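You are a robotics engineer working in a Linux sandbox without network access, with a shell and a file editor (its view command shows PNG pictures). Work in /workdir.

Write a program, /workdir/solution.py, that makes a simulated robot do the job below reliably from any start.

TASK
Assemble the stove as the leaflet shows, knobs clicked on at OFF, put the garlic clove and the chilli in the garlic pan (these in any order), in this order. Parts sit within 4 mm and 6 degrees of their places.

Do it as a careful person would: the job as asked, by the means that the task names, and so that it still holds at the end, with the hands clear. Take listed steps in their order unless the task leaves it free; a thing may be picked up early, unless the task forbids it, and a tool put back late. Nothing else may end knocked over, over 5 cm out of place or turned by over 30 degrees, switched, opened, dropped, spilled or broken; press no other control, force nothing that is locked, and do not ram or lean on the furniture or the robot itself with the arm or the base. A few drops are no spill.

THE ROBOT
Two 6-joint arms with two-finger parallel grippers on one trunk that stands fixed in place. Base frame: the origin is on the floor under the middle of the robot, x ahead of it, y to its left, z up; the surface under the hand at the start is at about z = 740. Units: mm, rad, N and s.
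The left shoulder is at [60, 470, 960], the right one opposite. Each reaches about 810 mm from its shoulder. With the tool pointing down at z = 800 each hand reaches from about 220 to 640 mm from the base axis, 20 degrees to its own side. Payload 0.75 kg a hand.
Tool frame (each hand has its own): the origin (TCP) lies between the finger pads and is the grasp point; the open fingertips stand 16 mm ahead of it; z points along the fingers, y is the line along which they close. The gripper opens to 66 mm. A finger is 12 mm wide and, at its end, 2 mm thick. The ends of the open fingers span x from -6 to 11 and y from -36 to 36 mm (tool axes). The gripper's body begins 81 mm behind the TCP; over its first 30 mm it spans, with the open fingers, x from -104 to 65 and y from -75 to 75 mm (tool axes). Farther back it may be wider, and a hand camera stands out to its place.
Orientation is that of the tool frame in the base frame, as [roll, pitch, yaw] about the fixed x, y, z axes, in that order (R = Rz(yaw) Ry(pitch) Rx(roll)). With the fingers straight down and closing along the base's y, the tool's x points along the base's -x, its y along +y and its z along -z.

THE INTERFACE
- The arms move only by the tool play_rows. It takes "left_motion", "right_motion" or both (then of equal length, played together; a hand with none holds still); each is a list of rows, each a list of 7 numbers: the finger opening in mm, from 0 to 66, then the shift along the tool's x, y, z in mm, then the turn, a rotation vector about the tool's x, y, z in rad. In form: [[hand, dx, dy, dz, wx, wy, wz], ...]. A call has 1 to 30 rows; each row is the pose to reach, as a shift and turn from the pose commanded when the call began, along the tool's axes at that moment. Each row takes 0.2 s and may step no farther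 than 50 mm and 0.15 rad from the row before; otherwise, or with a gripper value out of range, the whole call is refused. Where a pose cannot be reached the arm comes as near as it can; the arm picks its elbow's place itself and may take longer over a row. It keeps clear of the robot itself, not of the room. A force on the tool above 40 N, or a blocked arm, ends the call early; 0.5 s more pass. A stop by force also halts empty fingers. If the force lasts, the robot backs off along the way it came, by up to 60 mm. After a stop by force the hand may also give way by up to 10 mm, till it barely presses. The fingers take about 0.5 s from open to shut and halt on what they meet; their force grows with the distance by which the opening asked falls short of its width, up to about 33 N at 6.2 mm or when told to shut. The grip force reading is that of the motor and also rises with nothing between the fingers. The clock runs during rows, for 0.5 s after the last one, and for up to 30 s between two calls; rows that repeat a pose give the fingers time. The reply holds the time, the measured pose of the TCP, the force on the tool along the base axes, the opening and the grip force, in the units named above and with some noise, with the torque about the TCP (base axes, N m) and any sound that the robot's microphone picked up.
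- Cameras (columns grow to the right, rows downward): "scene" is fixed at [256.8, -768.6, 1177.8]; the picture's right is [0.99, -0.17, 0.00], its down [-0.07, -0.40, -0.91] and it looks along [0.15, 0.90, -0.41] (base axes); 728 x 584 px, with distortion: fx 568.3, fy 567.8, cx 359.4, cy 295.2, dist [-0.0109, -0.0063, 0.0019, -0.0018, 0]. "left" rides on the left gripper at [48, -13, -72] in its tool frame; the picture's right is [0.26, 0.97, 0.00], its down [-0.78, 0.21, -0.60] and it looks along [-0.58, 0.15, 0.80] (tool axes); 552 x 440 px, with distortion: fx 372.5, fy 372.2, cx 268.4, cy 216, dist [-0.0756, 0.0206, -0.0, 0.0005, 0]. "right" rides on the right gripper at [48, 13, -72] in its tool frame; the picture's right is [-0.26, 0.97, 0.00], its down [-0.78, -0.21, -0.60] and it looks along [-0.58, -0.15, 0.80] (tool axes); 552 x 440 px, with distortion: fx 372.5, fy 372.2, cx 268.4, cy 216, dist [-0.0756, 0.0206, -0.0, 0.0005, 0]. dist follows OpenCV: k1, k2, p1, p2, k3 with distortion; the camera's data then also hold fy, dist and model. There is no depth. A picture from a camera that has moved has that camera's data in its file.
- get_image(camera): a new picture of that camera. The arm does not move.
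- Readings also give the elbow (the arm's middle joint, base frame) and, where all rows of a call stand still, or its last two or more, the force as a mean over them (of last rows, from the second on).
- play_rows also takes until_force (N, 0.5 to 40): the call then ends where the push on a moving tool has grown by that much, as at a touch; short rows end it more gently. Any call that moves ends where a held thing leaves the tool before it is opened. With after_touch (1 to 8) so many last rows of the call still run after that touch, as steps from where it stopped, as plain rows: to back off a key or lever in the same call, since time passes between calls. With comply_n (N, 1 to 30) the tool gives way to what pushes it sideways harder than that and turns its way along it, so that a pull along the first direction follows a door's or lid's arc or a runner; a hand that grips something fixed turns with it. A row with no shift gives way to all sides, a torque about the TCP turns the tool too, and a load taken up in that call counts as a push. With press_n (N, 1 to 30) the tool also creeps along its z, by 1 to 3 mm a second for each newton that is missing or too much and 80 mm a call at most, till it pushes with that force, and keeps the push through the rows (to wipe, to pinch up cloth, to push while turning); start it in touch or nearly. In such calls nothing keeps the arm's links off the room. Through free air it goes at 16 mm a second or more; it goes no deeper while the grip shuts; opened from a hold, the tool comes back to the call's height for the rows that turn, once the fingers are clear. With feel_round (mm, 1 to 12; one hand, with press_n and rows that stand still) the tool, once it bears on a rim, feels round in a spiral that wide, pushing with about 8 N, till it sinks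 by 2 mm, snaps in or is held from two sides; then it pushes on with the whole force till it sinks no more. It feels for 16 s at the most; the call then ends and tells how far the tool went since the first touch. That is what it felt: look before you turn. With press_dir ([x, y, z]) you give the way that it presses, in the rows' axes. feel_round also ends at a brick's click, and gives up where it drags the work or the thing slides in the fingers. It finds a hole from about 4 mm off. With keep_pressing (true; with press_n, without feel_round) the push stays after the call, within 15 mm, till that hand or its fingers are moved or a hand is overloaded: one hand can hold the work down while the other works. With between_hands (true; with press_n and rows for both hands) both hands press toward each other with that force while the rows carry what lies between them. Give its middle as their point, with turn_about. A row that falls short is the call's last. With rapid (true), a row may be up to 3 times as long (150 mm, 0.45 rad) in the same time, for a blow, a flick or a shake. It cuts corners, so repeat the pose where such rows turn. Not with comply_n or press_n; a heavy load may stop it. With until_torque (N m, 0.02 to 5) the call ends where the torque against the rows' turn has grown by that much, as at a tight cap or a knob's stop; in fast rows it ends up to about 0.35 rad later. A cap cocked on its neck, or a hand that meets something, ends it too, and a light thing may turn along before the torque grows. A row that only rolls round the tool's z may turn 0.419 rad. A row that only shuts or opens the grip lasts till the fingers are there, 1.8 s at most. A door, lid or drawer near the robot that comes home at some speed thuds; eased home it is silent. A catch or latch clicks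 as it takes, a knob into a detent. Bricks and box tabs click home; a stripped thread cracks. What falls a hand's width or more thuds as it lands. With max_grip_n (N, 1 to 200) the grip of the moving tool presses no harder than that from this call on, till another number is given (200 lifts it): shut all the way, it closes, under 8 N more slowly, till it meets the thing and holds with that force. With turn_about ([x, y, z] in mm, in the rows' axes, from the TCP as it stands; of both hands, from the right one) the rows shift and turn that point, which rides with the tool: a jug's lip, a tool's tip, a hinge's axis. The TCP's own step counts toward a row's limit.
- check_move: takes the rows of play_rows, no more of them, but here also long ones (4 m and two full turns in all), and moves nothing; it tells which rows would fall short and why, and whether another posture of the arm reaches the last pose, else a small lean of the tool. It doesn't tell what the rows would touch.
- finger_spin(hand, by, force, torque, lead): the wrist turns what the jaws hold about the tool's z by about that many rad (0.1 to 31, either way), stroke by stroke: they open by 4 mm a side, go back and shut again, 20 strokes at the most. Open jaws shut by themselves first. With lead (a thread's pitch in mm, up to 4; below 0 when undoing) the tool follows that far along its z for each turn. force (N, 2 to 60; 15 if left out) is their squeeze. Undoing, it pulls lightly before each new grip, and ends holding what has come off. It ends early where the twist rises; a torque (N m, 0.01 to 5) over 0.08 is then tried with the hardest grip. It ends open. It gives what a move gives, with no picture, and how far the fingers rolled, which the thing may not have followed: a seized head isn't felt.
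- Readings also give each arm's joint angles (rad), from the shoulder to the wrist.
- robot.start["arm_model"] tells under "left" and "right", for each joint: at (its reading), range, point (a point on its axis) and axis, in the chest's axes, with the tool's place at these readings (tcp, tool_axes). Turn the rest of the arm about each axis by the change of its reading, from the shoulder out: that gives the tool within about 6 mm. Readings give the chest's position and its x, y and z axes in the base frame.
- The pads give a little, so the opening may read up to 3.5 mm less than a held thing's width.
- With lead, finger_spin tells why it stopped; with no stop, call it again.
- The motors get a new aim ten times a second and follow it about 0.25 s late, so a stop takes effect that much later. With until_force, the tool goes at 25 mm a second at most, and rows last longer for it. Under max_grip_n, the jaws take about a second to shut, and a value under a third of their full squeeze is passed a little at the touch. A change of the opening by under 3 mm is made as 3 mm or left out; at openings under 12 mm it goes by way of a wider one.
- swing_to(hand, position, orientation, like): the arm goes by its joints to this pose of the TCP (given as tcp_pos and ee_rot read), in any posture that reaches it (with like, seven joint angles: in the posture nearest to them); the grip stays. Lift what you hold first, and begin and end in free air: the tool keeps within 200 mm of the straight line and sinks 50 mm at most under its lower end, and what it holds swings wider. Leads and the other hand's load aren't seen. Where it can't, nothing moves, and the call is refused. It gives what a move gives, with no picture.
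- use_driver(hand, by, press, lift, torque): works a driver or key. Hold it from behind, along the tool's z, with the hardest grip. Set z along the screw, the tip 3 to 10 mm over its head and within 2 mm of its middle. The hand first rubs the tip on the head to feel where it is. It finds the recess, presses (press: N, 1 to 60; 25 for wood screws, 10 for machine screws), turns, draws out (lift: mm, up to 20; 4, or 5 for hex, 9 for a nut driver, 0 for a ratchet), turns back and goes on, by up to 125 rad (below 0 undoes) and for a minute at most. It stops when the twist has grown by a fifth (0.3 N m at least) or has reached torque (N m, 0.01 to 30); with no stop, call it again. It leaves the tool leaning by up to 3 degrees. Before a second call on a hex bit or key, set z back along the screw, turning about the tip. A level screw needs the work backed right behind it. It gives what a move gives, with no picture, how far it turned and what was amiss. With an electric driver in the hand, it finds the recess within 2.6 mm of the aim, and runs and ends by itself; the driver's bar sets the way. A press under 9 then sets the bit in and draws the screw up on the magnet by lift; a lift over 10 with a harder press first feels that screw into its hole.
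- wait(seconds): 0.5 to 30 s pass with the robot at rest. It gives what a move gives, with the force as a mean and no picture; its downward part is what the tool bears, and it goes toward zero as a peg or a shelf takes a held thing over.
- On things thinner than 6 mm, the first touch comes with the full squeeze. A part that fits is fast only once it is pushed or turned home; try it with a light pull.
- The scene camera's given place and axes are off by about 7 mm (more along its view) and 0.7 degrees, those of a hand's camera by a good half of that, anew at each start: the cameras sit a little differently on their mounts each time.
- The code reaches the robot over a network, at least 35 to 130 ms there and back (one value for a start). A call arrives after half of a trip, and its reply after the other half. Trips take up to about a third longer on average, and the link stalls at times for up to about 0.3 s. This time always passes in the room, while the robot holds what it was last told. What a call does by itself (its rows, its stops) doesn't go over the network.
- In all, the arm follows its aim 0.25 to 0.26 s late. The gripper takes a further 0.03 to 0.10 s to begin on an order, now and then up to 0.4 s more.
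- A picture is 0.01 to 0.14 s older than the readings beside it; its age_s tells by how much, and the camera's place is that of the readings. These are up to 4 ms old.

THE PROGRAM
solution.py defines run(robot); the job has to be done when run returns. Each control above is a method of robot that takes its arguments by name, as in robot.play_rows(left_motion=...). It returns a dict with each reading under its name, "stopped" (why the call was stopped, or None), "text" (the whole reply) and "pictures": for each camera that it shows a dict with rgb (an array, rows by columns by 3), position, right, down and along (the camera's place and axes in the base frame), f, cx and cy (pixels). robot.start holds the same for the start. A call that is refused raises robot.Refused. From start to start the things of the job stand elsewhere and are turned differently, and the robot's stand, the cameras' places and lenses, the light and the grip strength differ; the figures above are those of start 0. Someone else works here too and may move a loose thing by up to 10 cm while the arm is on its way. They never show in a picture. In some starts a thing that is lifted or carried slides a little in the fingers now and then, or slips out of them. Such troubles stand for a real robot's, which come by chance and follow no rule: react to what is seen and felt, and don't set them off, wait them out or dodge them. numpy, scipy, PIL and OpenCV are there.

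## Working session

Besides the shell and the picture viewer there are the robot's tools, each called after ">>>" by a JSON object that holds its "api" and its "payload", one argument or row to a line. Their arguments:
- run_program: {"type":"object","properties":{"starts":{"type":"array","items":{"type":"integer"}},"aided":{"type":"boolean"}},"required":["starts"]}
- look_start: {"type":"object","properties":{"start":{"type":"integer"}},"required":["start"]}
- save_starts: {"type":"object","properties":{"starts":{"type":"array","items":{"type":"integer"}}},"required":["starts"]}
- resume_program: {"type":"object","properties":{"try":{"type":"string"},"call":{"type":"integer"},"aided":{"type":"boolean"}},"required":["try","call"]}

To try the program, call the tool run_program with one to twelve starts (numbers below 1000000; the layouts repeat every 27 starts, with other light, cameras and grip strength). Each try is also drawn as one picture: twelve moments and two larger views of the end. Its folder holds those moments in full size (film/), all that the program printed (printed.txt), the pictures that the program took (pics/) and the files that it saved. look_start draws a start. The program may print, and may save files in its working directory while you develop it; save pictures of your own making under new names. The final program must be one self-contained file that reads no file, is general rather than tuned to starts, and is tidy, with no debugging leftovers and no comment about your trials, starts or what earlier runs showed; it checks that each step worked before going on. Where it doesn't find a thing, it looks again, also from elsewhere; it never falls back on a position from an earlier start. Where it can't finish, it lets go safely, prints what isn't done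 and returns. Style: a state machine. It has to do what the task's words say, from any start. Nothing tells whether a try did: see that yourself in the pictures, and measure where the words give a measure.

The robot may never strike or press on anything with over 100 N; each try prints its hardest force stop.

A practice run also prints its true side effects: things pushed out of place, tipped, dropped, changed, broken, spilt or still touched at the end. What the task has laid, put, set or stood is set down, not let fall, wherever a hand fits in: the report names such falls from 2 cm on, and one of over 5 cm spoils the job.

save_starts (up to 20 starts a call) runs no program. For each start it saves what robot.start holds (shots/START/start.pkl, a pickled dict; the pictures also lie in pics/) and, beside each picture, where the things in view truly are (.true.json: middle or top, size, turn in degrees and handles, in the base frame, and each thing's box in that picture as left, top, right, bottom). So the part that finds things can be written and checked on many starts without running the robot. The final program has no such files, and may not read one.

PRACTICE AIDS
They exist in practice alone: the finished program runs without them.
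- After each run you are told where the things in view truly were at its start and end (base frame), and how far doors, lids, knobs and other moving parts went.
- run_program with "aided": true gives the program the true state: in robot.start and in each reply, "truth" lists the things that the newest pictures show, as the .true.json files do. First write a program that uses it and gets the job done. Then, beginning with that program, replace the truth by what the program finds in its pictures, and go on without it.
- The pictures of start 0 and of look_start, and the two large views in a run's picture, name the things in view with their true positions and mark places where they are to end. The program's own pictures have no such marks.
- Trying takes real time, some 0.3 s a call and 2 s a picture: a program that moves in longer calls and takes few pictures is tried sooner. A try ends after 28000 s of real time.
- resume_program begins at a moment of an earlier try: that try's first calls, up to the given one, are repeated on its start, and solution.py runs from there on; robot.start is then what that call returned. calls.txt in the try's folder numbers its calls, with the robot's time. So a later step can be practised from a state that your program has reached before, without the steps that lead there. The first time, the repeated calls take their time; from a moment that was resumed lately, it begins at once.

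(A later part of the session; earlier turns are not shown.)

>>> {"api": "run_program", "payload": {
  "starts": [108,109,110,111,112,113,114,115,123,126,131,133],
  "aided": true
}}

```text
start 108: the program ran to its end; ended at 1444 s after 734 calls; force stops 0; side effects: none; picture: runs/029_start108/film.png
truly, at the start (base frame, mm): table stove body middle [429.0, 287.0, 780.0], turned -89.0 degrees; drip bowl middle [627.0, -79.0, 757.0], turned -91.0 degrees; large burner head middle [330.0, -31.0, 766.0], turned -91.0 degrees; large burner cap middle [430.0, -194.0, 749.0], turned -91.0 degrees; pan support middle [604.0, 669.0, 761.0], turned -93.0 degrees; drip bowl middle [455.0, -77.0, 757.0], turned -91.0 degrees; small burner head middle [665.0, -200.0, 766.0], turned -91.0 degrees; small burner cap middle [329.0, -111.0, 749.0], turned -91.0 degrees; pan support middle [397.0, 679.0, 761.0], turned -93.0 degrees; stirring spoon middle [575.0, -262.0, 757.0], turned -91.0 degrees; garlic pan middle [717.0, 194.0, 770.0], turned -91.0 degrees; stove knob middle [328.0, -186.0, 756.0], turned -66.0 degrees; stove knob middle [328.0, -251.0, 756.0], turned -131.0 degrees; garlic clove middle [501.0, -198.0, 753.0], turned -21.0 degrees; pan top [717.0, 258.0, 744.0], turned -91.0 degrees; chilli middle [586.0, -198.0, 752.0], turned 4.0 degrees
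truly, at the end (base frame, mm): table stove body middle [429.0, 287.0, 780.0], turned -89.0 degrees; drip bowl middle [468.0, 159.0, 805.0], turned -77.0 degrees; pan support middle [466.0, 157.0, 827.0], turned -179.0 degrees; small burner head middle [467.0, 157.0, 807.0], turned -29.0 degrees; small burner cap middle [467.0, 157.0, 827.0], turned -61.0 degrees; pan support middle [462.0, 417.0, 827.0], turned -89.0 degrees; stirring spoon middle [432.0, 286.0, 816.0], turned -89.0 degrees; garlic pan middle [433.0, 103.0, 874.0], turned -123.0 degrees; garlic clove middle [460.0, 178.0, 857.0], turned 23.0 degrees; pan top [468.0, 157.0, 848.0], turned -123.0 degrees; chilli middle [483.0, 146.0, 856.0], turned 62.0 degrees; dishcloth middle [414.0, -503.0, 753.0], its own corners [[555.0, -469.0, 741.0], [495.0, -614.0, 741.0], [299.0, -498.0, 741.0], [350.0, -342.0, 741.0]], 41% lying open; burner parts tray middle [501.0, -143.0, 746.0], turned -91.0 degrees
All done.

start 109: the program ran to its end; ended at 1367 s after 737 calls; force stops 0; side effects: none; picture: runs/029_start109/film.png
truly, at the start (base frame, mm): table stove body middle [411.0, 182.0, 780.0], turned -94.0 degrees; drip bowl middle [630.0, -175.0, 757.0], turned -90.0 degrees; large burner head middle [333.0, -130.0, 766.0], turned -90.0 degrees; large burner cap middle [435.0, -292.0, 749.0], turned -90.0 degrees; pan support middle [610.0, 584.0, 761.0], turned -90.0 degrees; drip bowl middle [458.0, -175.0, 757.0], turned -90.0 degrees; small burner head middle [670.0, -295.0, 766.0], turned -90.0 degrees; small burner cap middle [333.0, -210.0, 749.0], turned -90.0 degrees; pan support middle [402.0, 583.0, 761.0], turned -90.0 degrees; stirring spoon middle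 [581.0, -358.0, 757.0], turned -90.0 degrees; garlic pan middle [706.0, 193.0, 770.0], turned -90.0 degrees; stove knob middle [333.0, -285.0, 756.0], turned -65.0 degrees; stove knob middle [333.0, -350.0, 756.0], turned -130.0 degrees; garlic clove middle [506.0, -295.0, 753.0], turned -20.0 degrees; pan top [705.0, 257.0, 744.0], turned -90.0 degrees; chilli middle [591.0, -294.0, 752.0], turned 5.0 degrees
truly, at the end (base frame, mm): table stove body middle [411.0, 182.0, 780.0], turned -94.0 degrees; drip bowl middle [436.0, 53.0, 805.0], turned 0.0 degrees; large burner head middle [454.0, 309.0, 807.0], turned -31.0 degrees; large burner cap middle [454.0, 309.0, 827.0], turned 0.0 degrees; pan support middle [438.0, 50.0, 827.0], turned 176.0 degrees; drip bowl middle [454.0, 308.0, 805.0], turned 32.0 degrees; small burner head middle [437.0, 51.0, 807.0], turned -45.0 degrees; small burner cap middle [436.0, 50.0, 827.0], turned 135.0 degrees; pan support middle [455.0, 309.0, 827.0], turned -94.0 degrees; stirring spoon middle [411.0, 182.0, 816.0], turned -93.0 degrees; garlic pan middle [396.0, -1.0, 874.0], turned -129.0 degrees; stove knob middle [299.0, 59.0, 823.0], turned -94.0 degrees; stove knob middle [315.0, 319.0, 823.0], turned -94.0 degrees; garlic clove middle [438.0, 73.0, 857.0], turned 2.0 degrees; pan top [436.0, 49.0, 848.0], turned -129.0 degrees; chilli middle [453.0, 41.0, 855.0], turned 43.0 degrees
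All done.

start 110: the program ran to its end; ended at 1276 s after 640 calls; force stops 0; side effects: none; picture: runs/029_start110/film.png
truly, at the start (base frame, mm): table stove body middle [367.0, 240.0, 780.0], turned -90.0 degrees; drip bowl middle [580.0, -125.0, 757.0], turned -90.0 degrees; large burner head middle [283.0, -80.0, 766.0], turned -90.0 degrees; large burner cap middle [385.0, -242.0, 749.0], turned -90.0 degrees; pan support middle [564.0, 619.0, 761.0], turned -94.0 degrees; drip bowl middle [408.0, -125.0, 757.0], turned -90.0 degrees; small burner head middle [620.0, -245.0, 766.0], turned -90.0 degrees; small burner cap middle [283.0, -160.0, 749.0], turned -90.0 degrees; pan support middle [357.0, 632.0, 761.0], turned -94.0 degrees; stirring spoon middle [531.0, -308.0, 757.0], turned -90.0 degrees; garlic pan middle [662.0, 205.0, 770.0], turned -91.0 degrees; stove knob middle [283.0, -235.0, 756.0], turned -65.0 degrees; stove knob middle [283.0, -300.0, 756.0], turned -130.0 degrees; garlic clove middle [456.0, -245.0, 753.0], turned -20.0 degrees; pan top [663.0, 269.0, 744.0], turned -91.0 degrees; chilli middle [541.0, -244.0, 752.0], turned 5.0 degrees
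truly, at the end (base frame, mm): table stove body middle [367.0, 240.0, 780.0], turned -90.0 degrees; drip bowl middle [401.0, 112.0, 805.0], turned -45.0 degrees; large burner head middle [403.0, 369.0, 807.0], turned -30.0 degrees; large burner cap middle [404.0, 370.0, 827.0], turned -15.0 degrees; pan support middle [403.0, 110.0, 827.0], turned 180.0 degrees; drip bowl middle [403.0, 367.0, 805.0], turned -32.0 degrees; small burner head middle [401.0, 109.0, 807.0], turned -30.0 degrees; small burner cap middle [401.0, 109.0, 827.0], turned -59.0 degrees; pan support middle [403.0, 370.0, 827.0], turned -90.0 degrees; stirring spoon middle [368.0, 240.0, 816.0], turned -90.0 degrees; garlic pan middle [366.0, 57.0, 874.0], turned -125.0 degrees; stove knob middle [264.0, 370.0, 823.0], turned -90.0 degrees; stove knob middle [262.0, 110.0, 823.0], turned -90.0 degrees; garlic clove middle [401.0, 129.0, 857.0], turned 4.0 degrees; pan top [403.0, 109.0, 848.0], turned -125.0 degrees; chilli middle [396.0, 98.0, 855.0], turned -29.0 degrees
All done.

start 111: the program ran to its end; ended at 1403 s after 707 calls; force stops 0; side effects: none; picture: runs/029_start111/film.png
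truly, at the start (base frame, mm): table stove body middle [397.0, 248.0, 780.0], turned -94.0 degrees; drip bowl middle [584.0, -139.0, 757.0], turned -94.0 degrees; large burner head middle [291.0, -74.0, 766.0], turned -94.0 degrees; large burner cap middle [382.0, -243.0, 749.0], turned -94.0 degrees; drip bowl middle [413.0, -127.0, 757.0], turned -94.0 degrees; small burner head middle [616.0, -262.0, 766.0], turned -94.0 degrees; small burner cap middle [286.0, -154.0, 749.0], turned -94.0 degrees; pan support middle [343.0, 633.0, 761.0], turned -89.0 degrees; stirring spoon middle [523.0, -318.0, 757.0], turned -94.0 degrees; garlic pan middle [660.0, 176.0, 770.0], turned -90.0 degrees; stove knob middle [281.0, -229.0, 756.0], turned -69.0 degrees; stove knob middle [276.0, -294.0, 756.0], turned -134.0 degrees; garlic clove middle [452.0, -250.0, 753.0], turned -24.0 degrees; pan top [660.0, 240.0, 744.0], turned -90.0 degrees; chilli middle [537.0, -255.0, 752.0], turned 1.0 degrees; burner parts tray middle [455.0, -195.0, 746.0], turned -94.0 degrees
truly, at the end (base frame, mm): table stove body middle [397.0, 248.0, 780.0], turned -94.0 degrees; drip bowl middle [425.0, 118.0, 805.0], turned -63.0 degrees; pan support middle [440.0, 375.0, 827.0], turned -94.0 degrees; small burner head middle [423.0, 115.0, 807.0], turned -33.0 degrees; small burner cap middle [423.0, 115.0, 827.0], turned -109.0 degrees; pan support middle [424.0, 115.0, 827.0], turned 176.0 degrees; stirring spoon middle [398.0, 246.0, 816.0], turned -94.0 degrees; garlic pan middle [386.0, 66.0, 874.0], turned -126.0 degrees; stove knob middle [285.0, 125.0, 823.0], turned -93.0 degrees; garlic clove middle [421.0, 145.0, 856.0], turned 8.0 degrees; pan top [423.0, 118.0, 848.0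], turned -126.0 degrees; chilli middle [412.0, 99.0, 856.0], turned -32.0 degrees; dishcloth middle [364.0, -553.0, 753.0], its own corners [[505.0, -519.0, 741.0], [445.0, -665.0, 741.0], [249.0, -548.0, 741.0], [300.0, -392.0, 741.0]], 41% lying open; grate tray middle [447.0, 635.0, 746.0], turned -89.0 degrees; burner parts tray middle [455.0, -195.0, 746.0], turned -94.0 degrees; basket middle [670.0, -555.0, 760.0], turned -90.0 degrees
All done.

start 112: the program ran to its end; ended at 1311 s after 687 calls; force stops 0; side effects: none; picture: runs/029_start112/film.png
truly, at the start (base frame, mm): table stove body middle [464.0, 279.0, 780.0], turned -91.0 degrees; drip bowl middle [630.0, -75.0, 757.0], turned -90.0 degrees; large burner head middle [333.0, -30.0, 766.0], turned -90.0 degrees; large burner cap middle [435.0, -192.0, 749.0], turned -90.0 degrees; pan support middle [602.0, 665.0, 761.0], turned -94.0 degrees; drip bowl middle [458.0, -75.0, 757.0], turned -90.0 degrees; small burner head middle [670.0, -195.0, 766.0], turned -90.0 degrees; small burner cap middle [333.0, -110.0, 749.0], turned -90.0 degrees; pan support middle [394.0, 679.0, 761.0], turned -94.0 degrees; stirring spoon middle [581.0, -258.0, 757.0], turned -90.0 degrees; garlic pan middle [710.0, 226.0, 770.0], turned -90.0 degrees; stove knob middle [333.0, -185.0, 756.0], turned -65.0 degrees; stove knob middle [333.0, -250.0, 756.0], turned -130.0 degrees; garlic clove middle [506.0, -195.0, 753.0], turned -20.0 degrees; pan top [710.0, 290.0, 744.0], turned -90.0 degrees; chilli middle [591.0, -194.0, 752.0], turned 5.0 degrees
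truly, at the end (base frame, mm): table stove body middle [464.0, 279.0, 780.0], turned -91.0 degrees; drip bowl middle [499.0, 149.0, 805.0], turned -74.0 degrees; pan support middle [498.0, 147.0, 827.0], turned 179.0 degrees; drip bowl middle [500.0, 406.0, 805.0], turned -46.0 degrees; small burner head middle [497.0, 148.0, 807.0], turned -45.0 degrees; small burner cap middle [498.0, 148.0, 827.0], turned -59.0 degrees; pan support middle [501.0, 408.0, 827.0], turned -91.0 degrees; stirring spoon middle [464.0, 279.0, 816.0], turned -90.0 degrees; garlic pan middle [459.0, 96.0, 874.0], turned -126.0 degrees; stove knob middle [361.0, 410.0, 823.0], turned -91.0 degrees; garlic clove middle [493.0, 170.0, 857.0], turned 20.0 degrees; pan top [497.0, 148.0, 848.0], turned -126.0 degrees; chilli middle [483.0, 133.0, 856.0], turned -42.0 degrees; dishcloth middle [414.0, -503.0, 753.0], its own corners [[555.0, -470.0, 741.0], [494.0, -615.0, 741.0], [298.0, -498.0, 741.0], [350.0, -342.0, 741.0]], 41% lying open; grate tray middle [498.0, 672.0, 746.0], turned -94.0 degrees; burner parts tray middle [505.0, -140.0, 746.0], turned -90.0 degrees
All done.

start 113: the program ran to its end; ended at 1340 s after 687 calls; force stops 0; side effects: none; picture: runs/029_start113/film.png
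truly, at the start (base frame, mm): table stove body middle [450.0, 290.0, 780.0], turned -87.0 degrees; drip bowl middle [630.0, -75.0, 757.0], turned -90.0 degrees; large burner head middle [333.0, -30.0, 766.0], turned -90.0 degrees; large burner cap middle [435.0, -192.0, 749.0], turned -90.0 degrees; pan support middle [606.0, 682.0, 761.0], turned -90.0 degrees; drip bowl middle [458.0, -75.0, 757.0], turned -90.0 degrees; small burner head middle [670.0, -195.0, 766.0], turned -90.0 degrees; small burner cap middle [333.0, -110.0, 749.0], turned -90.0 degrees; pan support middle [398.0, 682.0, 761.0], turned -90.0 degrees; stirring spoon middle [581.0, -258.0, 757.0], turned -90.0 degrees; garlic pan middle [707.0, 223.0, 770.0], turned -90.0 degrees; stove knob middle [333.0, -185.0, 756.0], turned -65.0 degrees; stove knob middle [333.0, -250.0, 756.0], turned -130.0 degrees; garlic clove middle [506.0, -195.0, 753.0], turned -20.0 degrees; pan top [708.0, 287.0, 744.0], turned -90.0 degrees; chilli middle [591.0, -193.0, 752.0], turned 5.0 degrees
truly, at the end (base frame, mm): table stove body middle [450.0, 290.0, 780.0], turned -87.0 degrees; drip bowl middle [492.0, 164.0, 805.0], turned -73.0 degrees; large burner head middle [479.0, 421.0, 807.0], turned -31.0 degrees; large burner cap middle [479.0, 421.0, 827.0], turned 180.0 degrees; pan support middle [492.0, 162.0, 827.0], turned -177.0 degrees; drip bowl middle [478.0, 419.0, 805.0], turned -46.0 degrees; small burner head middle [491.0, 162.0, 807.0], turned -31.0 degrees; small burner cap middle [490.0, 162.0, 827.0], turned -58.0 degrees; pan support middle [479.0, 422.0, 827.0], turned -87.0 degrees; stirring spoon middle [450.0, 291.0, 816.0], turned -87.0 degrees; garlic pan middle [457.0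, 108.0, 874.0], turned -124.0 degrees; stove knob middle [339.0, 414.0, 823.0], turned -87.0 degrees; stove knob middle [352.0, 155.0, 823.0], turned -87.0 degrees; garlic clove middle [487.0, 181.0, 857.0], turned 25.0 degrees; pan top [492.0, 161.0, 848.0], turned -124.0 degrees; chilli middle [487.0, 147.0, 855.0], turned -27.0 degrees
All done.

start 114: the program ran to its end; ended at 1072 s after 505 calls; force stops 0; side effects: none; picture: runs/029_start114/film.png
truly, at the start (base frame, mm): table stove body middle [386.0, 251.0, 780.0], turned -89.0 degrees; drip bowl middle [580.0, -125.0, 757.0], turned -90.0 degrees; large burner head middle [283.0, -80.0, 766.0], turned -90.0 degrees; large burner cap middle [385.0, -242.0, 749.0], turned -90.0 degrees; pan support middle [553.0, 615.0, 761.0], turned 88.0 degrees; drip bowl middle [408.0, -125.0, 757.0], turned -90.0 degrees; small burner head middle [620.0, -245.0, 766.0], turned -90.0 degrees; small burner cap middle [283.0, -160.0, 749.0], turned -90.0 degrees; pan support middle [351.0, 630.0, 761.0], turned -90.0 degrees; stirring spoon middle [531.0, -308.0, 757.0], turned -90.0 degrees; garlic pan middle [659.0, 187.0, 770.0], turned -93.0 degrees; stove knob middle [283.0, -235.0, 756.0], turned -65.0 degrees; stove knob middle [283.0, -300.0, 756.0], turned -130.0 degrees; garlic clove middle [456.0, -245.0, 753.0], turned -20.0 degrees; pan top [663.0, 250.0, 744.0], turned -93.0 degrees; chilli middle [541.0, -244.0, 752.0], turned 5.0 degrees
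truly, at the end (base frame, mm): table stove body middle [376.0, 256.0, 780.0], turned -87.0 degrees; drip bowl middle [414.0, 136.0, 811.0], turned -14.0 degrees; large burner head middle [384.0, 409.0, 809.0], turned 25.0 degrees; large burner cap middle [367.0, 428.0, 813.0], turned 36.0 degrees; pan support middle [553.0, 615.0, 761.0], turned 88.0 degrees; drip bowl middle [412.0, 373.0, 835.0], turned -35.0 degrees; pan support middle [351.0, 630.0, 761.0], turned -90.0 degrees; stirring spoon middle [530.0, -308.0, 757.0], turned -90.0 degrees; garlic pan middle [659.0, 187.0, 770.0], turned -93.0 degrees; stove knob middle [283.0, -235.0, 756.0], turned -65.0 degrees; stove knob middle [283.0, -300.0, 756.0], turned -130.0 degrees; garlic clove middle [456.0, -245.0, 753.0], turned -20.0 degrees; pan top [663.0, 250.0, 744.0], turned -93.0 degrees; chilli middle [541.0, -244.0, 752.0], turned 5.0 degrees; dishcloth middle [364.0, -553.0, 753.0], its own corners [[505.0, -520.0, 741.0], [444.0, -665.0, 741.0], [248.0, -548.0, 741.0], [300.0, -392.0, 741.0]], 41% lying open; grate tray middle [455.0, 630.0, 746.0], turned -90.0 degrees
Not done: drip bowl in the large well; pan support over the large burner; pan support over the small burner; knob on the large burner's spindle; knob on the small burner's spindle; spoon in its rest; pan on the small burner; garlic clove in the pan; chilli in the pan

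start 115: the program ran to its end; ended at 1477 s after 742 calls; force stops 0; side effects: none; picture: runs/029_start115/film.png
truly, at the start (base frame, mm): table stove body middle [411.0, 294.0, 780.0], turned -95.0 degrees; drip bowl middle [631.0, -91.0, 757.0], turned -94.0 degrees; large burner head middle [338.0, -25.0, 766.0], turned -94.0 degrees; large burner cap middle [428.0, -194.0, 749.0], turned -94.0 degrees; pan support middle [609.0, 678.0, 761.0], turned -91.0 degrees; drip bowl middle [459.0, -79.0, 757.0], turned -94.0 degrees; small burner head middle [662.0, -214.0, 766.0], turned -94.0 degrees; small burner cap middle [332.0, -105.0, 749.0], turned -94.0 degrees; pan support middle [401.0, 681.0, 761.0], turned -91.0 degrees; stirring spoon middle [568.0, -270.0, 757.0], turned -94.0 degrees; garlic pan middle [714.0, 210.0, 770.0], turned -89.0 degrees; stove knob middle [327.0, -180.0, 756.0], turned -69.0 degrees; stove knob middle [322.0, -244.0, 756.0], turned -134.0 degrees; garlic clove middle [498.0, -202.0, 753.0], turned -24.0 degrees; pan top [713.0, 274.0, 744.0], turned -89.0 degrees; chilli middle [583.0, -207.0, 752.0], turned 1.0 degrees
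truly, at the end (base frame, mm): table stove body middle [411.0, 294.0, 780.0], turned -95.0 degrees; drip bowl middle [457.0, 419.0, 805.0], turned -19.0 degrees; large burner head middle [457.0, 421.0, 807.0], turned -50.0 degrees; large burner cap middle [457.0, 420.0, 827.0], turned -139.0 degrees; pan support middle [435.0, 162.0, 827.0], turned -95.0 degrees; drip bowl middle [435.0, 160.0, 805.0], turned -64.0 degrees; small burner head middle [435.0, 161.0, 807.0], turned -33.0 degrees; small burner cap middle [435.0, 161.0, 827.0], turned -64.0 degrees; pan support middle [456.0, 421.0, 827.0], turned -95.0 degrees; stirring spoon middle [412.0, 295.0, 816.0], turned -94.0 degrees; garlic pan middle [393.0, 113.0, 874.0], turned -131.0 degrees; stove knob middle [318.0, 433.0, 823.0], turned -95.0 degrees; stove knob middle [297.0, 173.0, 823.0], turned -95.0 degrees; garlic clove middle [433.0, 177.0, 857.0], turned 40.0 degrees; pan top [434.0, 162.0, 848.0], turned -131.0 degrees; chilli middle [454.0, 160.0, 856.0], turned 71.0 degrees
All done.

start 123: the program ran to its end; ended at 1409 s after 713 calls; force stops 0; side effects: none; picture: runs/029_start123/film.png
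truly, at the start (base frame, mm): table stove body middle [460.0, 276.0, 780.0], turned -91.0 degrees; drip bowl middle [633.0, -109.0, 757.0], turned -90.0 degrees; large burner head middle [336.0, -64.0, 766.0], turned -90.0 degrees; large burner cap middle [438.0, -226.0, 749.0], turned -90.0 degrees; pan support middle [611.0, 679.0, 761.0], turned -92.0 degrees; drip bowl middle [461.0, -109.0, 757.0], turned -90.0 degrees; small burner head middle [673.0, -229.0, 766.0], turned -90.0 degrees; small burner cap middle [336.0, -144.0, 749.0], turned -90.0 degrees; pan support middle [403.0, 687.0, 761.0], turned -92.0 degrees; stirring spoon middle [583.0, -292.0, 757.0], turned -90.0 degrees; garlic pan middle [707.0, 241.0, 770.0], turned -90.0 degrees; stove knob middle [336.0, -219.0, 756.0], turned -65.0 degrees; stove knob middle [336.0, -284.0, 756.0], turned -130.0 degrees; garlic clove middle [509.0, -229.0, 753.0], turned -20.0 degrees; pan top [707.0, 305.0, 744.0], turned -90.0 degrees; chilli middle [594.0, -227.0, 752.0], turned 5.0 degrees
truly, at the end (base frame, mm): table stove body middle [460.0, 276.0, 780.0], turned -91.0 degrees; drip bowl middle [495.0, 147.0, 805.0], turned -75.0 degrees; large burner head middle [497.0, 406.0, 807.0], turned -30.0 degrees; large burner cap middle [497.0, 405.0, 827.0], turned 180.0 degrees; pan support middle [493.0, 146.0, 827.0], turned 179.0 degrees; drip bowl middle [497.0, 403.0, 805.0], turned -45.0 degrees; small burner head middle [494.0, 145.0, 807.0], turned -45.0 degrees; small burner cap middle [494.0, 145.0, 827.0], turned 165.0 degrees; pan support middle [495.0, 405.0, 827.0], turned -91.0 degrees; stirring spoon middle [461.0, 276.0, 816.0], turned -90.0 degrees; garlic pan middle [458.0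, 93.0, 874.0], turned -123.0 degrees; stove knob middle [357.0, 407.0, 823.0], turned -91.0 degrees; stove knob middle [355.0, 147.0, 823.0], turned -91.0 degrees; garlic clove middle [475.0, 171.0, 856.0], turned 33.0 degrees; pan top [493.0, 146.0, 848.0], turned -123.0 degrees; chilli middle [490.0, 130.0, 855.0], turned -16.0 degrees
All done.

start 126: the program ran to its end; ended at 1300 s after 609 calls; force stops 0; side effects: none; picture: runs/029_start126/film.png
truly, at the start (base frame, mm): table stove body middle [373.0, 140.0, 780.0], turned -84.0 degrees; drip bowl middle [580.0, -225.0, 757.0], turned -90.0 degrees; large burner head middle [283.0, -180.0, 766.0], turned -90.0 degrees; large burner cap middle [385.0, -342.0, 749.0], turned -90.0 degrees; pan support middle [561.0, 532.0, 761.0], turned -93.0 degrees; drip bowl middle [408.0, -225.0, 757.0], turned -90.0 degrees; small burner head middle [620.0, -345.0, 766.0], turned -90.0 degrees; small burner cap middle [283.0, -260.0, 749.0], turned -90.0 degrees; pan support middle [353.0, 543.0, 761.0], turned -93.0 degrees; stirring spoon middle [531.0, -408.0, 757.0], turned -90.0 degrees; garlic pan middle [663.0, 57.0, 770.0], turned -92.0 degrees; stove knob middle [283.0, -335.0, 756.0], turned -65.0 degrees; stove knob middle [283.0, -400.0, 756.0], turned -130.0 degrees; garlic clove middle [456.0, -345.0, 753.0], turned -20.0 degrees; pan top [665.0, 121.0, 744.0], turned -92.0 degrees; chilli middle [541.0, -344.0, 752.0], turned 5.0 degrees
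truly, at the end (base frame, mm): table stove body middle [373.0, 140.0, 780.0], turned -84.0 degrees; drip bowl middle [421.0, 17.0, 805.0], turned 15.0 degrees; large burner head middle [394.0, 273.0, 807.0], turned -37.0 degrees; large burner cap middle [394.0, 273.0, 827.0], turned -15.0 degrees; pan support middle [393.0, 272.0, 827.0], turned -84.0 degrees; drip bowl middle [394.0, 273.0, 805.0], turned -33.0 degrees; pan support middle [423.0, 14.0, 827.0], turned -174.0 degrees; stirring spoon middle [373.0, 141.0, 816.0], turned -84.0 degrees; garlic pan middle [392.0, -44.0, 874.0], turned -118.0 degrees; stove knob middle [256.0, 258.0, 823.0], turned -84.0 degrees; stove knob middle [283.0, 0.0, 823.0], turned -84.0 degrees; garlic clove middle [425.0, -9.0, 857.0], turned 5.0 degrees; pan top [423.0, 13.0, 848.0], turned -118.0 degrees; chilli middle [399.0, 28.0, 855.0], turned 64.0 degrees; grate tray middle [457.0, 538.0, 746.0], turned -93.0 degrees; burner parts tray middle [455.0, -290.0, 746.0], turned -90.0 degrees
All done.

start 131: the program ran to its end; ended at 1304 s after 642 calls; force stops 0; side effects: none; picture: runs/029_start131/film.png
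truly, at the start (base frame, mm): table stove body middle [437.0, 345.0, 780.0], turned -86.0 degrees; drip bowl middle [631.0, -35.0, 757.0], turned -92.0 degrees; large burner head middle [335.0, 20.0, 766.0], turned -92.0 degrees; large burner cap middle [432.0, -146.0, 749.0], turned -92.0 degrees; pan support middle [609.0, 730.0, 761.0], turned -90.0 degrees; drip bowl middle [459.0, -29.0, 757.0], turned -92.0 degrees; small burner head middle [667.0, -156.0, 766.0], turned -92.0 degrees; small burner cap middle [333.0, -60.0, 749.0], turned -92.0 degrees; pan support middle [401.0, 730.0, 761.0], turned -90.0 degrees; stirring spoon middle [575.0, -216.0, 757.0], turned -92.0 degrees; garlic pan middle [707.0, 249.0, 770.0], turned 89.0 degrees; stove knob middle [330.0, -135.0, 756.0], turned -67.0 degrees; stove knob middle [328.0, -200.0, 756.0], turned -132.0 degrees; garlic clove middle [502.0, -151.0, 753.0], turned -22.0 degrees; pan top [706.0, 185.0, 744.0], turned 89.0 degrees; chilli middle [588.0, -152.0, 752.0], turned 3.0 degrees
truly, at the end (base frame, mm): table stove body middle [437.0, 345.0, 780.0], turned -86.0 degrees; drip bowl middle [484.0, 219.0, 805.0], turned -34.0 degrees; large burner head middle [462.0, 477.0, 807.0], turned -33.0 degrees; large burner cap middle [463.0, 477.0, 827.0], turned -76.0 degrees; pan support middle [481.0, 217.0, 827.0], turned -176.0 degrees; drip bowl middle [461.0, 475.0, 805.0], turned -62.0 degrees; pan support middle [460.0, 477.0, 827.0], turned -86.0 degrees; stirring spoon middle [437.0, 345.0, 816.0], turned -85.0 degrees; garlic pan middle [451.0, 163.0, 874.0], turned -120.0 degrees; stove knob middle [343.0, 207.0, 823.0], turned -86.0 degrees; stove knob middle [323.0, 466.0, 823.0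], turned -86.0 degrees; garlic clove middle [502.0, 215.0, 857.0], turned 83.0 degrees; pan top [482.0, 219.0, 848.0], turned -120.0 degrees; chilli middle [459.0, 218.0, 856.0], turned 97.0 degrees; dishcloth middle [414.0, -453.0, 753.0], its own corners [[555.0, -420.0, 741.0], [494.0, -565.0, 741.0], [298.0, -448.0, 741.0], [350.0, -292.0, 741.0]], 41% lying open; grate tray middle [505.0, 730.0, 746.0], turned -90.0 degrees
All done.

start 133: the program ran to its end; ended at 1362 s after 717 calls; force stops 0; side effects: none; picture: runs/029_start133/film.png
truly, at the start (base frame, mm): table stove body middle [417.0, 206.0, 780.0], turned -91.0 degrees; drip bowl middle [631.0, -172.0, 757.0], turned -91.0 degrees; large burner head middle [334.0, -123.0, 766.0], turned -91.0 degrees; large burner cap middle [434.0, -286.0, 749.0], turned -91.0 degrees; pan support middle [609.0, 580.0, 761.0], turned -90.0 degrees; drip bowl middle [459.0, -169.0, 757.0], turned -91.0 degrees; small burner head middle [669.0, -292.0, 766.0], turned -91.0 degrees; small burner cap middle [333.0, -203.0, 749.0], turned -91.0 degrees; pan support middle [401.0, 580.0, 761.0], turned -90.0 degrees; stirring spoon middle [579.0, -354.0, 757.0], turned -91.0 degrees; garlic pan middle [711.0, 165.0, 770.0], turned -87.0 degrees; stove knob middle [332.0, -278.0, 756.0], turned -66.0 degrees; stove knob middle [332.0, -343.0, 756.0], turned -131.0 degrees; garlic clove middle [505.0, -290.0, 753.0], turned -21.0 degrees; pan top [708.0, 229.0, 744.0], turned -87.0 degrees; chilli middle [590.0, -290.0, 752.0], turned 4.0 degrees
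truly, at the end (base frame, mm): table stove body middle [417.0, 206.0, 780.0], turned -91.0 degrees; drip bowl middle [453.0, 78.0, 805.0], turned -61.0 degrees; large burner cap middle [454.0, 335.0, 827.0], turned -16.0 degrees; pan support middle [453.0, 74.0, 827.0], turned 179.0 degrees; small burner head middle [452.0, 76.0, 807.0], turned -30.0 degrees; small burner cap middle [452.0, 76.0, 827.0], turned -59.0 degrees; pan support middle [454.0, 335.0, 827.0], turned -91.0 degrees; stirring spoon middle [419.0, 204.0, 816.0], turned -90.0 degrees; garlic pan middle [416.0, 24.0, 874.0], turned -126.0 degrees; stove knob middle [315.0, 337.0, 823.0], turned -91.0 degrees; garlic clove middle [454.0, 95.0, 857.0], turned 4.0 degrees; pan top [453.0, 76.0, 848.0], turned -126.0 degrees; chilli middle [440.0, 60.0, 855.0], turned -41.0 degrees; dishcloth middle [414.0, -603.0, 753.0], its own corners [[555.0, -570.0, 741.0], [494.0, -715.0, 741.0], [298.0, -598.0, 741.0], [350.0, -442.0, 741.0]], 41% lying open; grate tray middle [505.0, 580.0, 746.0], turned -90.0 degrees; burner parts tray middle [505.0, -235.0, 746.0], turned -91.0 degrees
All done.
```

```bash
cd /workdir/tools; python ev.py 29
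```

```text
== 108
[small cap he t1 l 17] #294 STOP ['in row 5 (left hand): the held thing left the tool; ']; #294 blocked [ 1 -2  2] [0 1 0]; #303 EX g0 1.00 mid(-106 -394 750) lean 0 T(-107 -395 749|0 -91)
[small cap he t2 l 17] #335 feel
[knob large t2 l 0] #429 STOP ['in row 5 (left hand): the held thing left the tool; ']; #429 blocked [  -2 -288   10. ] [ 0  0 -0]; #435 EX g0 0.99 mid(-109 -191 825) lean 0 T(-108 -191 822|0 -175)
[pan small t1 l 29] CHECK FAILED CENTRE 2.66; #590 CENTRE CHECK (35 -130 844|0 0 -125); CHECK FAILED CENTRE 1.58; #612 CENTRE CHECK (35 -130 844|0 0 -125)
[garlic pan t2 l 9] #658  0.59 UNSEEN slid (1 0 0|-0 0 0) at (30 -111 871|-0 -0 15) T(31 -111 880|0 22) w 18.0
[chilli pan t1 r 17] #686  0.57 UNSEEN slid (-0 0 -2|0 -0 0) at (-120 -183 832|0 0 30) T(-119 -183 842|1 33) w 17.4
[chilli pan t2 l 9] JUDGE OK worst 3 stove [0. 0.] t=1444
== 109
[bowl large t1 r 47] #80  NONE 0.21 (71 -353 742|-0 -0 -0) T(48 -373 757|0 -86); #83 EX g0 0.87 mid(47 -373 756) lean 1 T(48 -373 757|0 -86)
[knob small t1 r 0] #469 STOP ['the right tool went since the first touch: [1.7, -0.8, -9]', 'in row 10 (right hand): it sank and bears agai; #470 feel
[spoon t2 l 0] CHECK FAILED PLAN 1.06
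[pan small t1 l 30] CHECK FAILED CENTRE 2.14; #602 CENTRE CHECK (35 -130 844|0 0 -125); CHECK FAILED CENTRE 1.54; #626 CENTRE CHECK (35 -130 844|0 0 -125)
[garlic pan t1 r 0] #660  0.70 UNSEEN slid (1 0 -0|-0 -0 -0) at (-121 -184 834|0 -0 -15) T(-119 -184 844|0 -7) w 17.6
[garlic pan t2 l 0] #681  0.57 UNSEEN slid (1 0 -1|0 -0 -0) at (32 -107 864|0 -0 0) T(34 -106 873|1 5) w 18.2
[chilli pan t1 r 17] #706  0.53 UNSEEN slid (-3 0 -4|1 0 -0) at (49 -139 889|-0 -1 45) T(52 -136 897|31 47) w 16.6; JUDGE OK worst 3 stove [0. 0.] t=1367
== 110
[knob small t2 l 0] #474 STOP ['the left tool went since the first touch: [-1.8, 1.6, -9]', 'in row 10 (left hand): it sank and bears again,; #475 feel
[garlic pan t2 l 0] #573  0.70 UNSEEN slid (0 0 0|-0 0 -0) at (36 -110 871|-0 0 0) T(36 -110 880|0 4) w 18.3
[chilli pan t1 r 0] #598  0.59 UNSEEN slid (-0 0 -2|0 0 -0) at (-119 -182 835|-0 -0 0) T(-120 -181 844|0 1) w 17.4
[chilli pan t2 l 0] #618  0.61 UNSEEN slid (-0 0 -0|0 0 0) at (26 -147 872|-0 0 -30) T(27 -148 882|0 -29) w 18.1; JUDGE OK worst 3 stove [0. 0.] t=1276
== 111
[knob large t2 l 0] #454 STOP ['the left tool went since the first touch: [-1.3, 0.2, -9]', 'heard: snap', 'in row 10 (left hand): it sank a; #455 feel
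[spoon t2 l 0] #553 PLAN -> SEEK; #556 EX g0 0.93 mid(263 9 771) lean 0 T(263 10 744| -86)
[pan small t2 l 29] CHECK FAILED CENTRE 4.02; #599 CENTRE CHECK (35 -130 844|0 0 -125)
[chilli pan t1 r 0] #663  0.55 UNSEEN slid (-0 0 0|-0 -0 -0) at (-119 -183 836|-0 -0 0) T(-117 -185 846|1 3) w 17.7
[chilli pan t2 l 0] #681  0.59 UNSEEN slid (0 0 0|-0 0 -0) at (24 -147 871|-0 0 -30) T(26 -147 879|0 -28) w 18.1; JUDGE OK worst 3 stove [0. 0.] t=1403
== 112
[pan small t1 l 29] CHECK FAILED PLAN 9.27
[pan small t2 l 29] CHECK FAILED CENTRE 1.39; #577 CENTRE CHECK (35 -130 844|0 0 -125)
[chilli pan t1 r 17] #641  0.30 UNSEEN slid (-0 0 -0|0 -0 -0) at (-121 -185 835|-0 -0 15) T(-120 -185 845|0 18) w 17.9
[chilli pan t2 l 9] #662  0.54 UNSEEN slid (0 0 0|-0 0 -0) at (20 -145 870|-0 -0 -45) T(22 -147 878|0 -43) w 17.7; JUDGE OK worst 2 stove [0. 0.] t=1311
== 113
[small head t2 l 0] #252 STOP ['the left tool went since the first touch: [-1.1, 0.6, -6]', 'in row 10 (left hand): it sank and bears again,; #253 feel
[small cap he t1 l 17] #327 feel
[pan small t1 l 30] CHECK FAILED CENTRE 3.76; #558 CENTRE CHECK (35 -130 844|0 0 -125); CHECK FAILED CENTRE 1.77; #581 CENTRE CHECK (35 -130 844|0 0 -125)
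[chilli pan t1 r 26] #646  0.38 UNSEEN slid (-1 0 -0|0 -0 0) at (-121 -184 836|0 -0 15) T(-121 -182 844|0 15) w 17.5
[chilli pan t2 l 9] #663  0.51 UNSEEN slid (-0 0 0|0 -0 -0) at (26 -146 872|-0 0 -30) T(27 -149 881|0 -28) w 17.8; JUDGE OK worst 2 stove [0. 0.] t=1340
== 114
[small cap he t2 l 0] #343 feel; #348 REVIEW CHECK (23 134 797|5 -1 0); CHECK FAILED CENTRE 3.71; #364 CENTRE CHECK (35 130 792|0 0 0); CHECK FAILED CENTRE 3.29; #389 CENTRE CHECK (35 130 792|0 0 0); CHECK FAILED CENTRE 3.25; #411 CENTRE CHECK (35 130 792|0 0 0); CHECK FAILED CENTRE 3.24; #434 CENTRE CHECK (35 130 792|0 0 0); CHECK FAILED PLAN 3.18
[bowl large t8 l 44] #469  0.69 UNSEEN slid (-17 19 -37|22 -24 7) at (33 145 842|7 -32 -23) T(34 135 851|36 -50) w 8.5; #470 blocked [ 2 19  2] [-6 13  8]; #471 TRY_AGAIN CARRY (33 145 842|7 -32 -23); #477 blocked [ 4 -6  5] [ 5 -3 11]; #478 TRY_AGAIN CARRY (27 132 843|6 -26 -30); #487 blocked [ 4 -2.   8] [ 3 -0 20]; #488 TRY_AGAIN CARRY (33 125 860|3 -12 -31); #490  0.47 UNSEEN slid (-15 4 -25|15 -16 -2) at (26 137 824|19 -18 3) T(16 121 842|28 -43) w 7.0; #491 blocked [10  1  9] [ 5 -0 18. ]; #492 TRY_AGAIN CARRY (26 137 824|19 -18 3); #494  0.44 UNSEEN slid (-15 4 -25|15 -16 -2) at (28 135 825|19 -17 4) T(20 121 844|27 -41) w 7.0; #495 blocked [ 9 -0  8] [ 3 -1 15]; #496 TRY_AGAIN CARRY (28 135 825|19 -17 4); #498  0.50 UNSEEN slid (-15 4 -25|15 -16 -2) at (26 134 827|19 -17 3) T(19 120 848|26 -41) w 7.0; #499 blocked [ 6 -1  7. ] [ 4 -1.  10]; #500 TRY_AGAIN FINISH (26 134 827|19 -17 3); #500 STOP ["in row 5 (left hand): the force on the tool changed by as much as was asked; the commanded pose now lies on ; #500 blocked [ 6 -0 75] [ 1 -0  0]; JUDGE BAD drip bowl [  7. -15.  30.] yaw 0 tilt 21; drip bowl [-3.  8.  6.] yaw 0 tilt 5; large burner head [-19.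  22.   2.] yaw 0 tilt 72; large burner cap [-35.  42. -14.] yaw 0 tilt 84; pan support [-40. 245. -66.] yaw -3 tilt 0; pan support [161. 479. -66.] yaw -5 tilt 0; stove knob [ -15. -615.  -67.] yaw 22 tilt 0; stove knob [ -15. -355.  -67.] yaw 22 tilt 0; stirring spoon [ 124. -571.  -5
== 115
[bowl small t1 r 44] #173  0.50 UNSEEN slid (-13 -2 -25|21 5 -1) at (31 -132 847|16 15 29) T(34 -128 863|22 -57) w 6.6
[spoon t2 l 0] #549 PLAN -> SEEK; #552 EX g0 0.89 mid(302 5 772) lean 1 T(303 6 744| -84)
[pan small t2 l 30] #579  NONE 0.94 (37 -133 844|0 0 -125) T(42 -133 848| -123); CHECK FAILED CENTRE 2.85; #592 CENTRE CHECK (35 -130 844|0 0 -125); #602  NONE 0.95 (35 -130 844|0 0 -125) T(35 -129 848| -122); CHECK FAILED CENTRE 1.07; #615 CENTRE CHECK (35 -130 844|0 0 -125); #625  NONE 0.94 (35 -130 844|0 0 -125) T(34 -129 848| -126)
[chilli pan t2 l 17] #715  0.66 UNSEEN slid (-0 0 0|-0 -0 0) at (52 -135 871|0 0 75) T(54 -132 879|0 76) w 17.8; #734  NONE 0.92 (33 -130 843|-0 -0 -126) T(34 -129 848| -126); JUDGE OK worst 1 stove [0. 0.] t=1477
== 123
[small head t1 r 26] #217  NONE 0.19 (220 -501 744|-0 -0 -0) T(187 -427 766|0 -92); #220 EX g0 0.88 mid(187 -427 766) lean 1 T(187 -427 766|0 -92)
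[knob small t2 l 0] #512 STOP ['the left tool went since the first touch: [-1.0, -0.2, -8]', 'in row 9 (left hand): it sank and bears again,; #513 feel
[pan small t1 l 31] CHECK FAILED CENTRE 1.94; #603 CENTRE CHECK (35 -130 844|0 0 -125)
[chilli pan t1 r 17] #665  0.38 UNSEEN slid (-1 0 -1|0 0 0) at (-119 -184 840|-0 -0 30) T(-118 -186 847|1 31) w 17.3
[chilli pan t2 l 9] #685  0.42 UNSEEN slid (0 0 1|-0 -0 0) at (31 -147 871|-0 0 -15) T(34 -145 879|1 -13) w 17.7; JUDGE OK worst 2 stove [ 0. -0.] t=1409
== 126
[large head t1 r 0] #165  NONE 0.06 (-122 -308 744|-0 -0 -0) T(-67 -364 766|0 -89); #168 EX g0 0.99 mid(-68 -364 767) lean 0 T(-67 -364 766|0 -89)
[small head t1 r 9] #239 feel
[knob large t2 l 0] #399 STOP ['the left tool went since the first touch: [-1.8, 1.8, -10]', 'heard: snap', 'in row 10 (left hand): it sank ; #400 feel
[pan small t1 l 28] CHECK FAILED CENTRE 2.32; #517 CENTRE CHECK (35 -130 844|0 0 -125); CHECK FAILED CENTRE 1.16; #537 CENTRE CHECK (35 -130 844|0 0 -125)
[chilli pan t1 r 9] #582  0.61 UNSEEN slid (1 0 0|-0 -0 -0) at (15 -119 869|0 0 60) T(14 -118 879|0 61) w 18.0; JUDGE OK worst 2 stove [ 0. -0.] t=1300
== 131
[bowl small t1 l 44] #133  0.69 UNSEEN slid (-3 3 -14|10 -4 1) at (40 -124 862|9 7 62) T(44 -121 874|12 -36) w 9.0
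[small head t1 r 33] #186  0.70 UNSEEN slid (-0 -0 0|0 0 0) at (-104 -194 833|0 -0 30) T(-103 -196 857|1 -66) w 43.5
[pan support  t1 l 0] #315 STOP ['in row 7 (left hand): the held thing left the tool; ']; #315 blocked [125 462  -2] [-0 -0 -2]; #321 EX g0 0.92 mid(194 368 761) lean 0 T(189 370 761|0 -94)
[chilli pan t2 l 17] #617  0.63 UNSEEN slid (-0 0 0|-0 -0 -0) at (14 -132 871|0 0 90) T(14 -127 880|0 91) w 18.0; #636  NONE 0.95 (34 -129 844|0 -0 -124) T(36 -129 848| -124); JUDGE OK worst 3 stove [ 0. -0.] t=1304
== 133
[small cap he t2 l 0] #354 feel
[knob small t2 l 0] #509 STOP ['the left tool went since the first touch: [2.0, 4.1, -9]', 'in row 10 (left hand): it sank and bears again, ; #510 feel
[pan small t1 l 30] CHECK FAILED CENTRE 1.30; #595 CENTRE CHECK (35 -130 844|0 0 -125)
[garlic pan t2 l 0] #641  0.59 UNSEEN slid (0 0 1|-0 0 -0) at (35 -110 871|-0 0 -0) T(39 -110 881|0 4) w 18.0
[chilli pan t1 r 0] #669  0.58 UNSEEN slid (1 0 1|-0 -0 0) at (-121 -183 835|-0 -0 -15) T(-119 -184 843|1 -12) w 17.4
[chilli pan t2 l 0] #689  0.59 UNSEEN slid (-1 0 -1|-0 0 0) at (23 -144 872|-0 0 -45) T(27 -146 879|36 -41) w 16.5; JUDGE BAD drip bowl [3. 3. 0.] yaw 0 tilt 0 worst 4 stove [0. 0.] t=1362
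```

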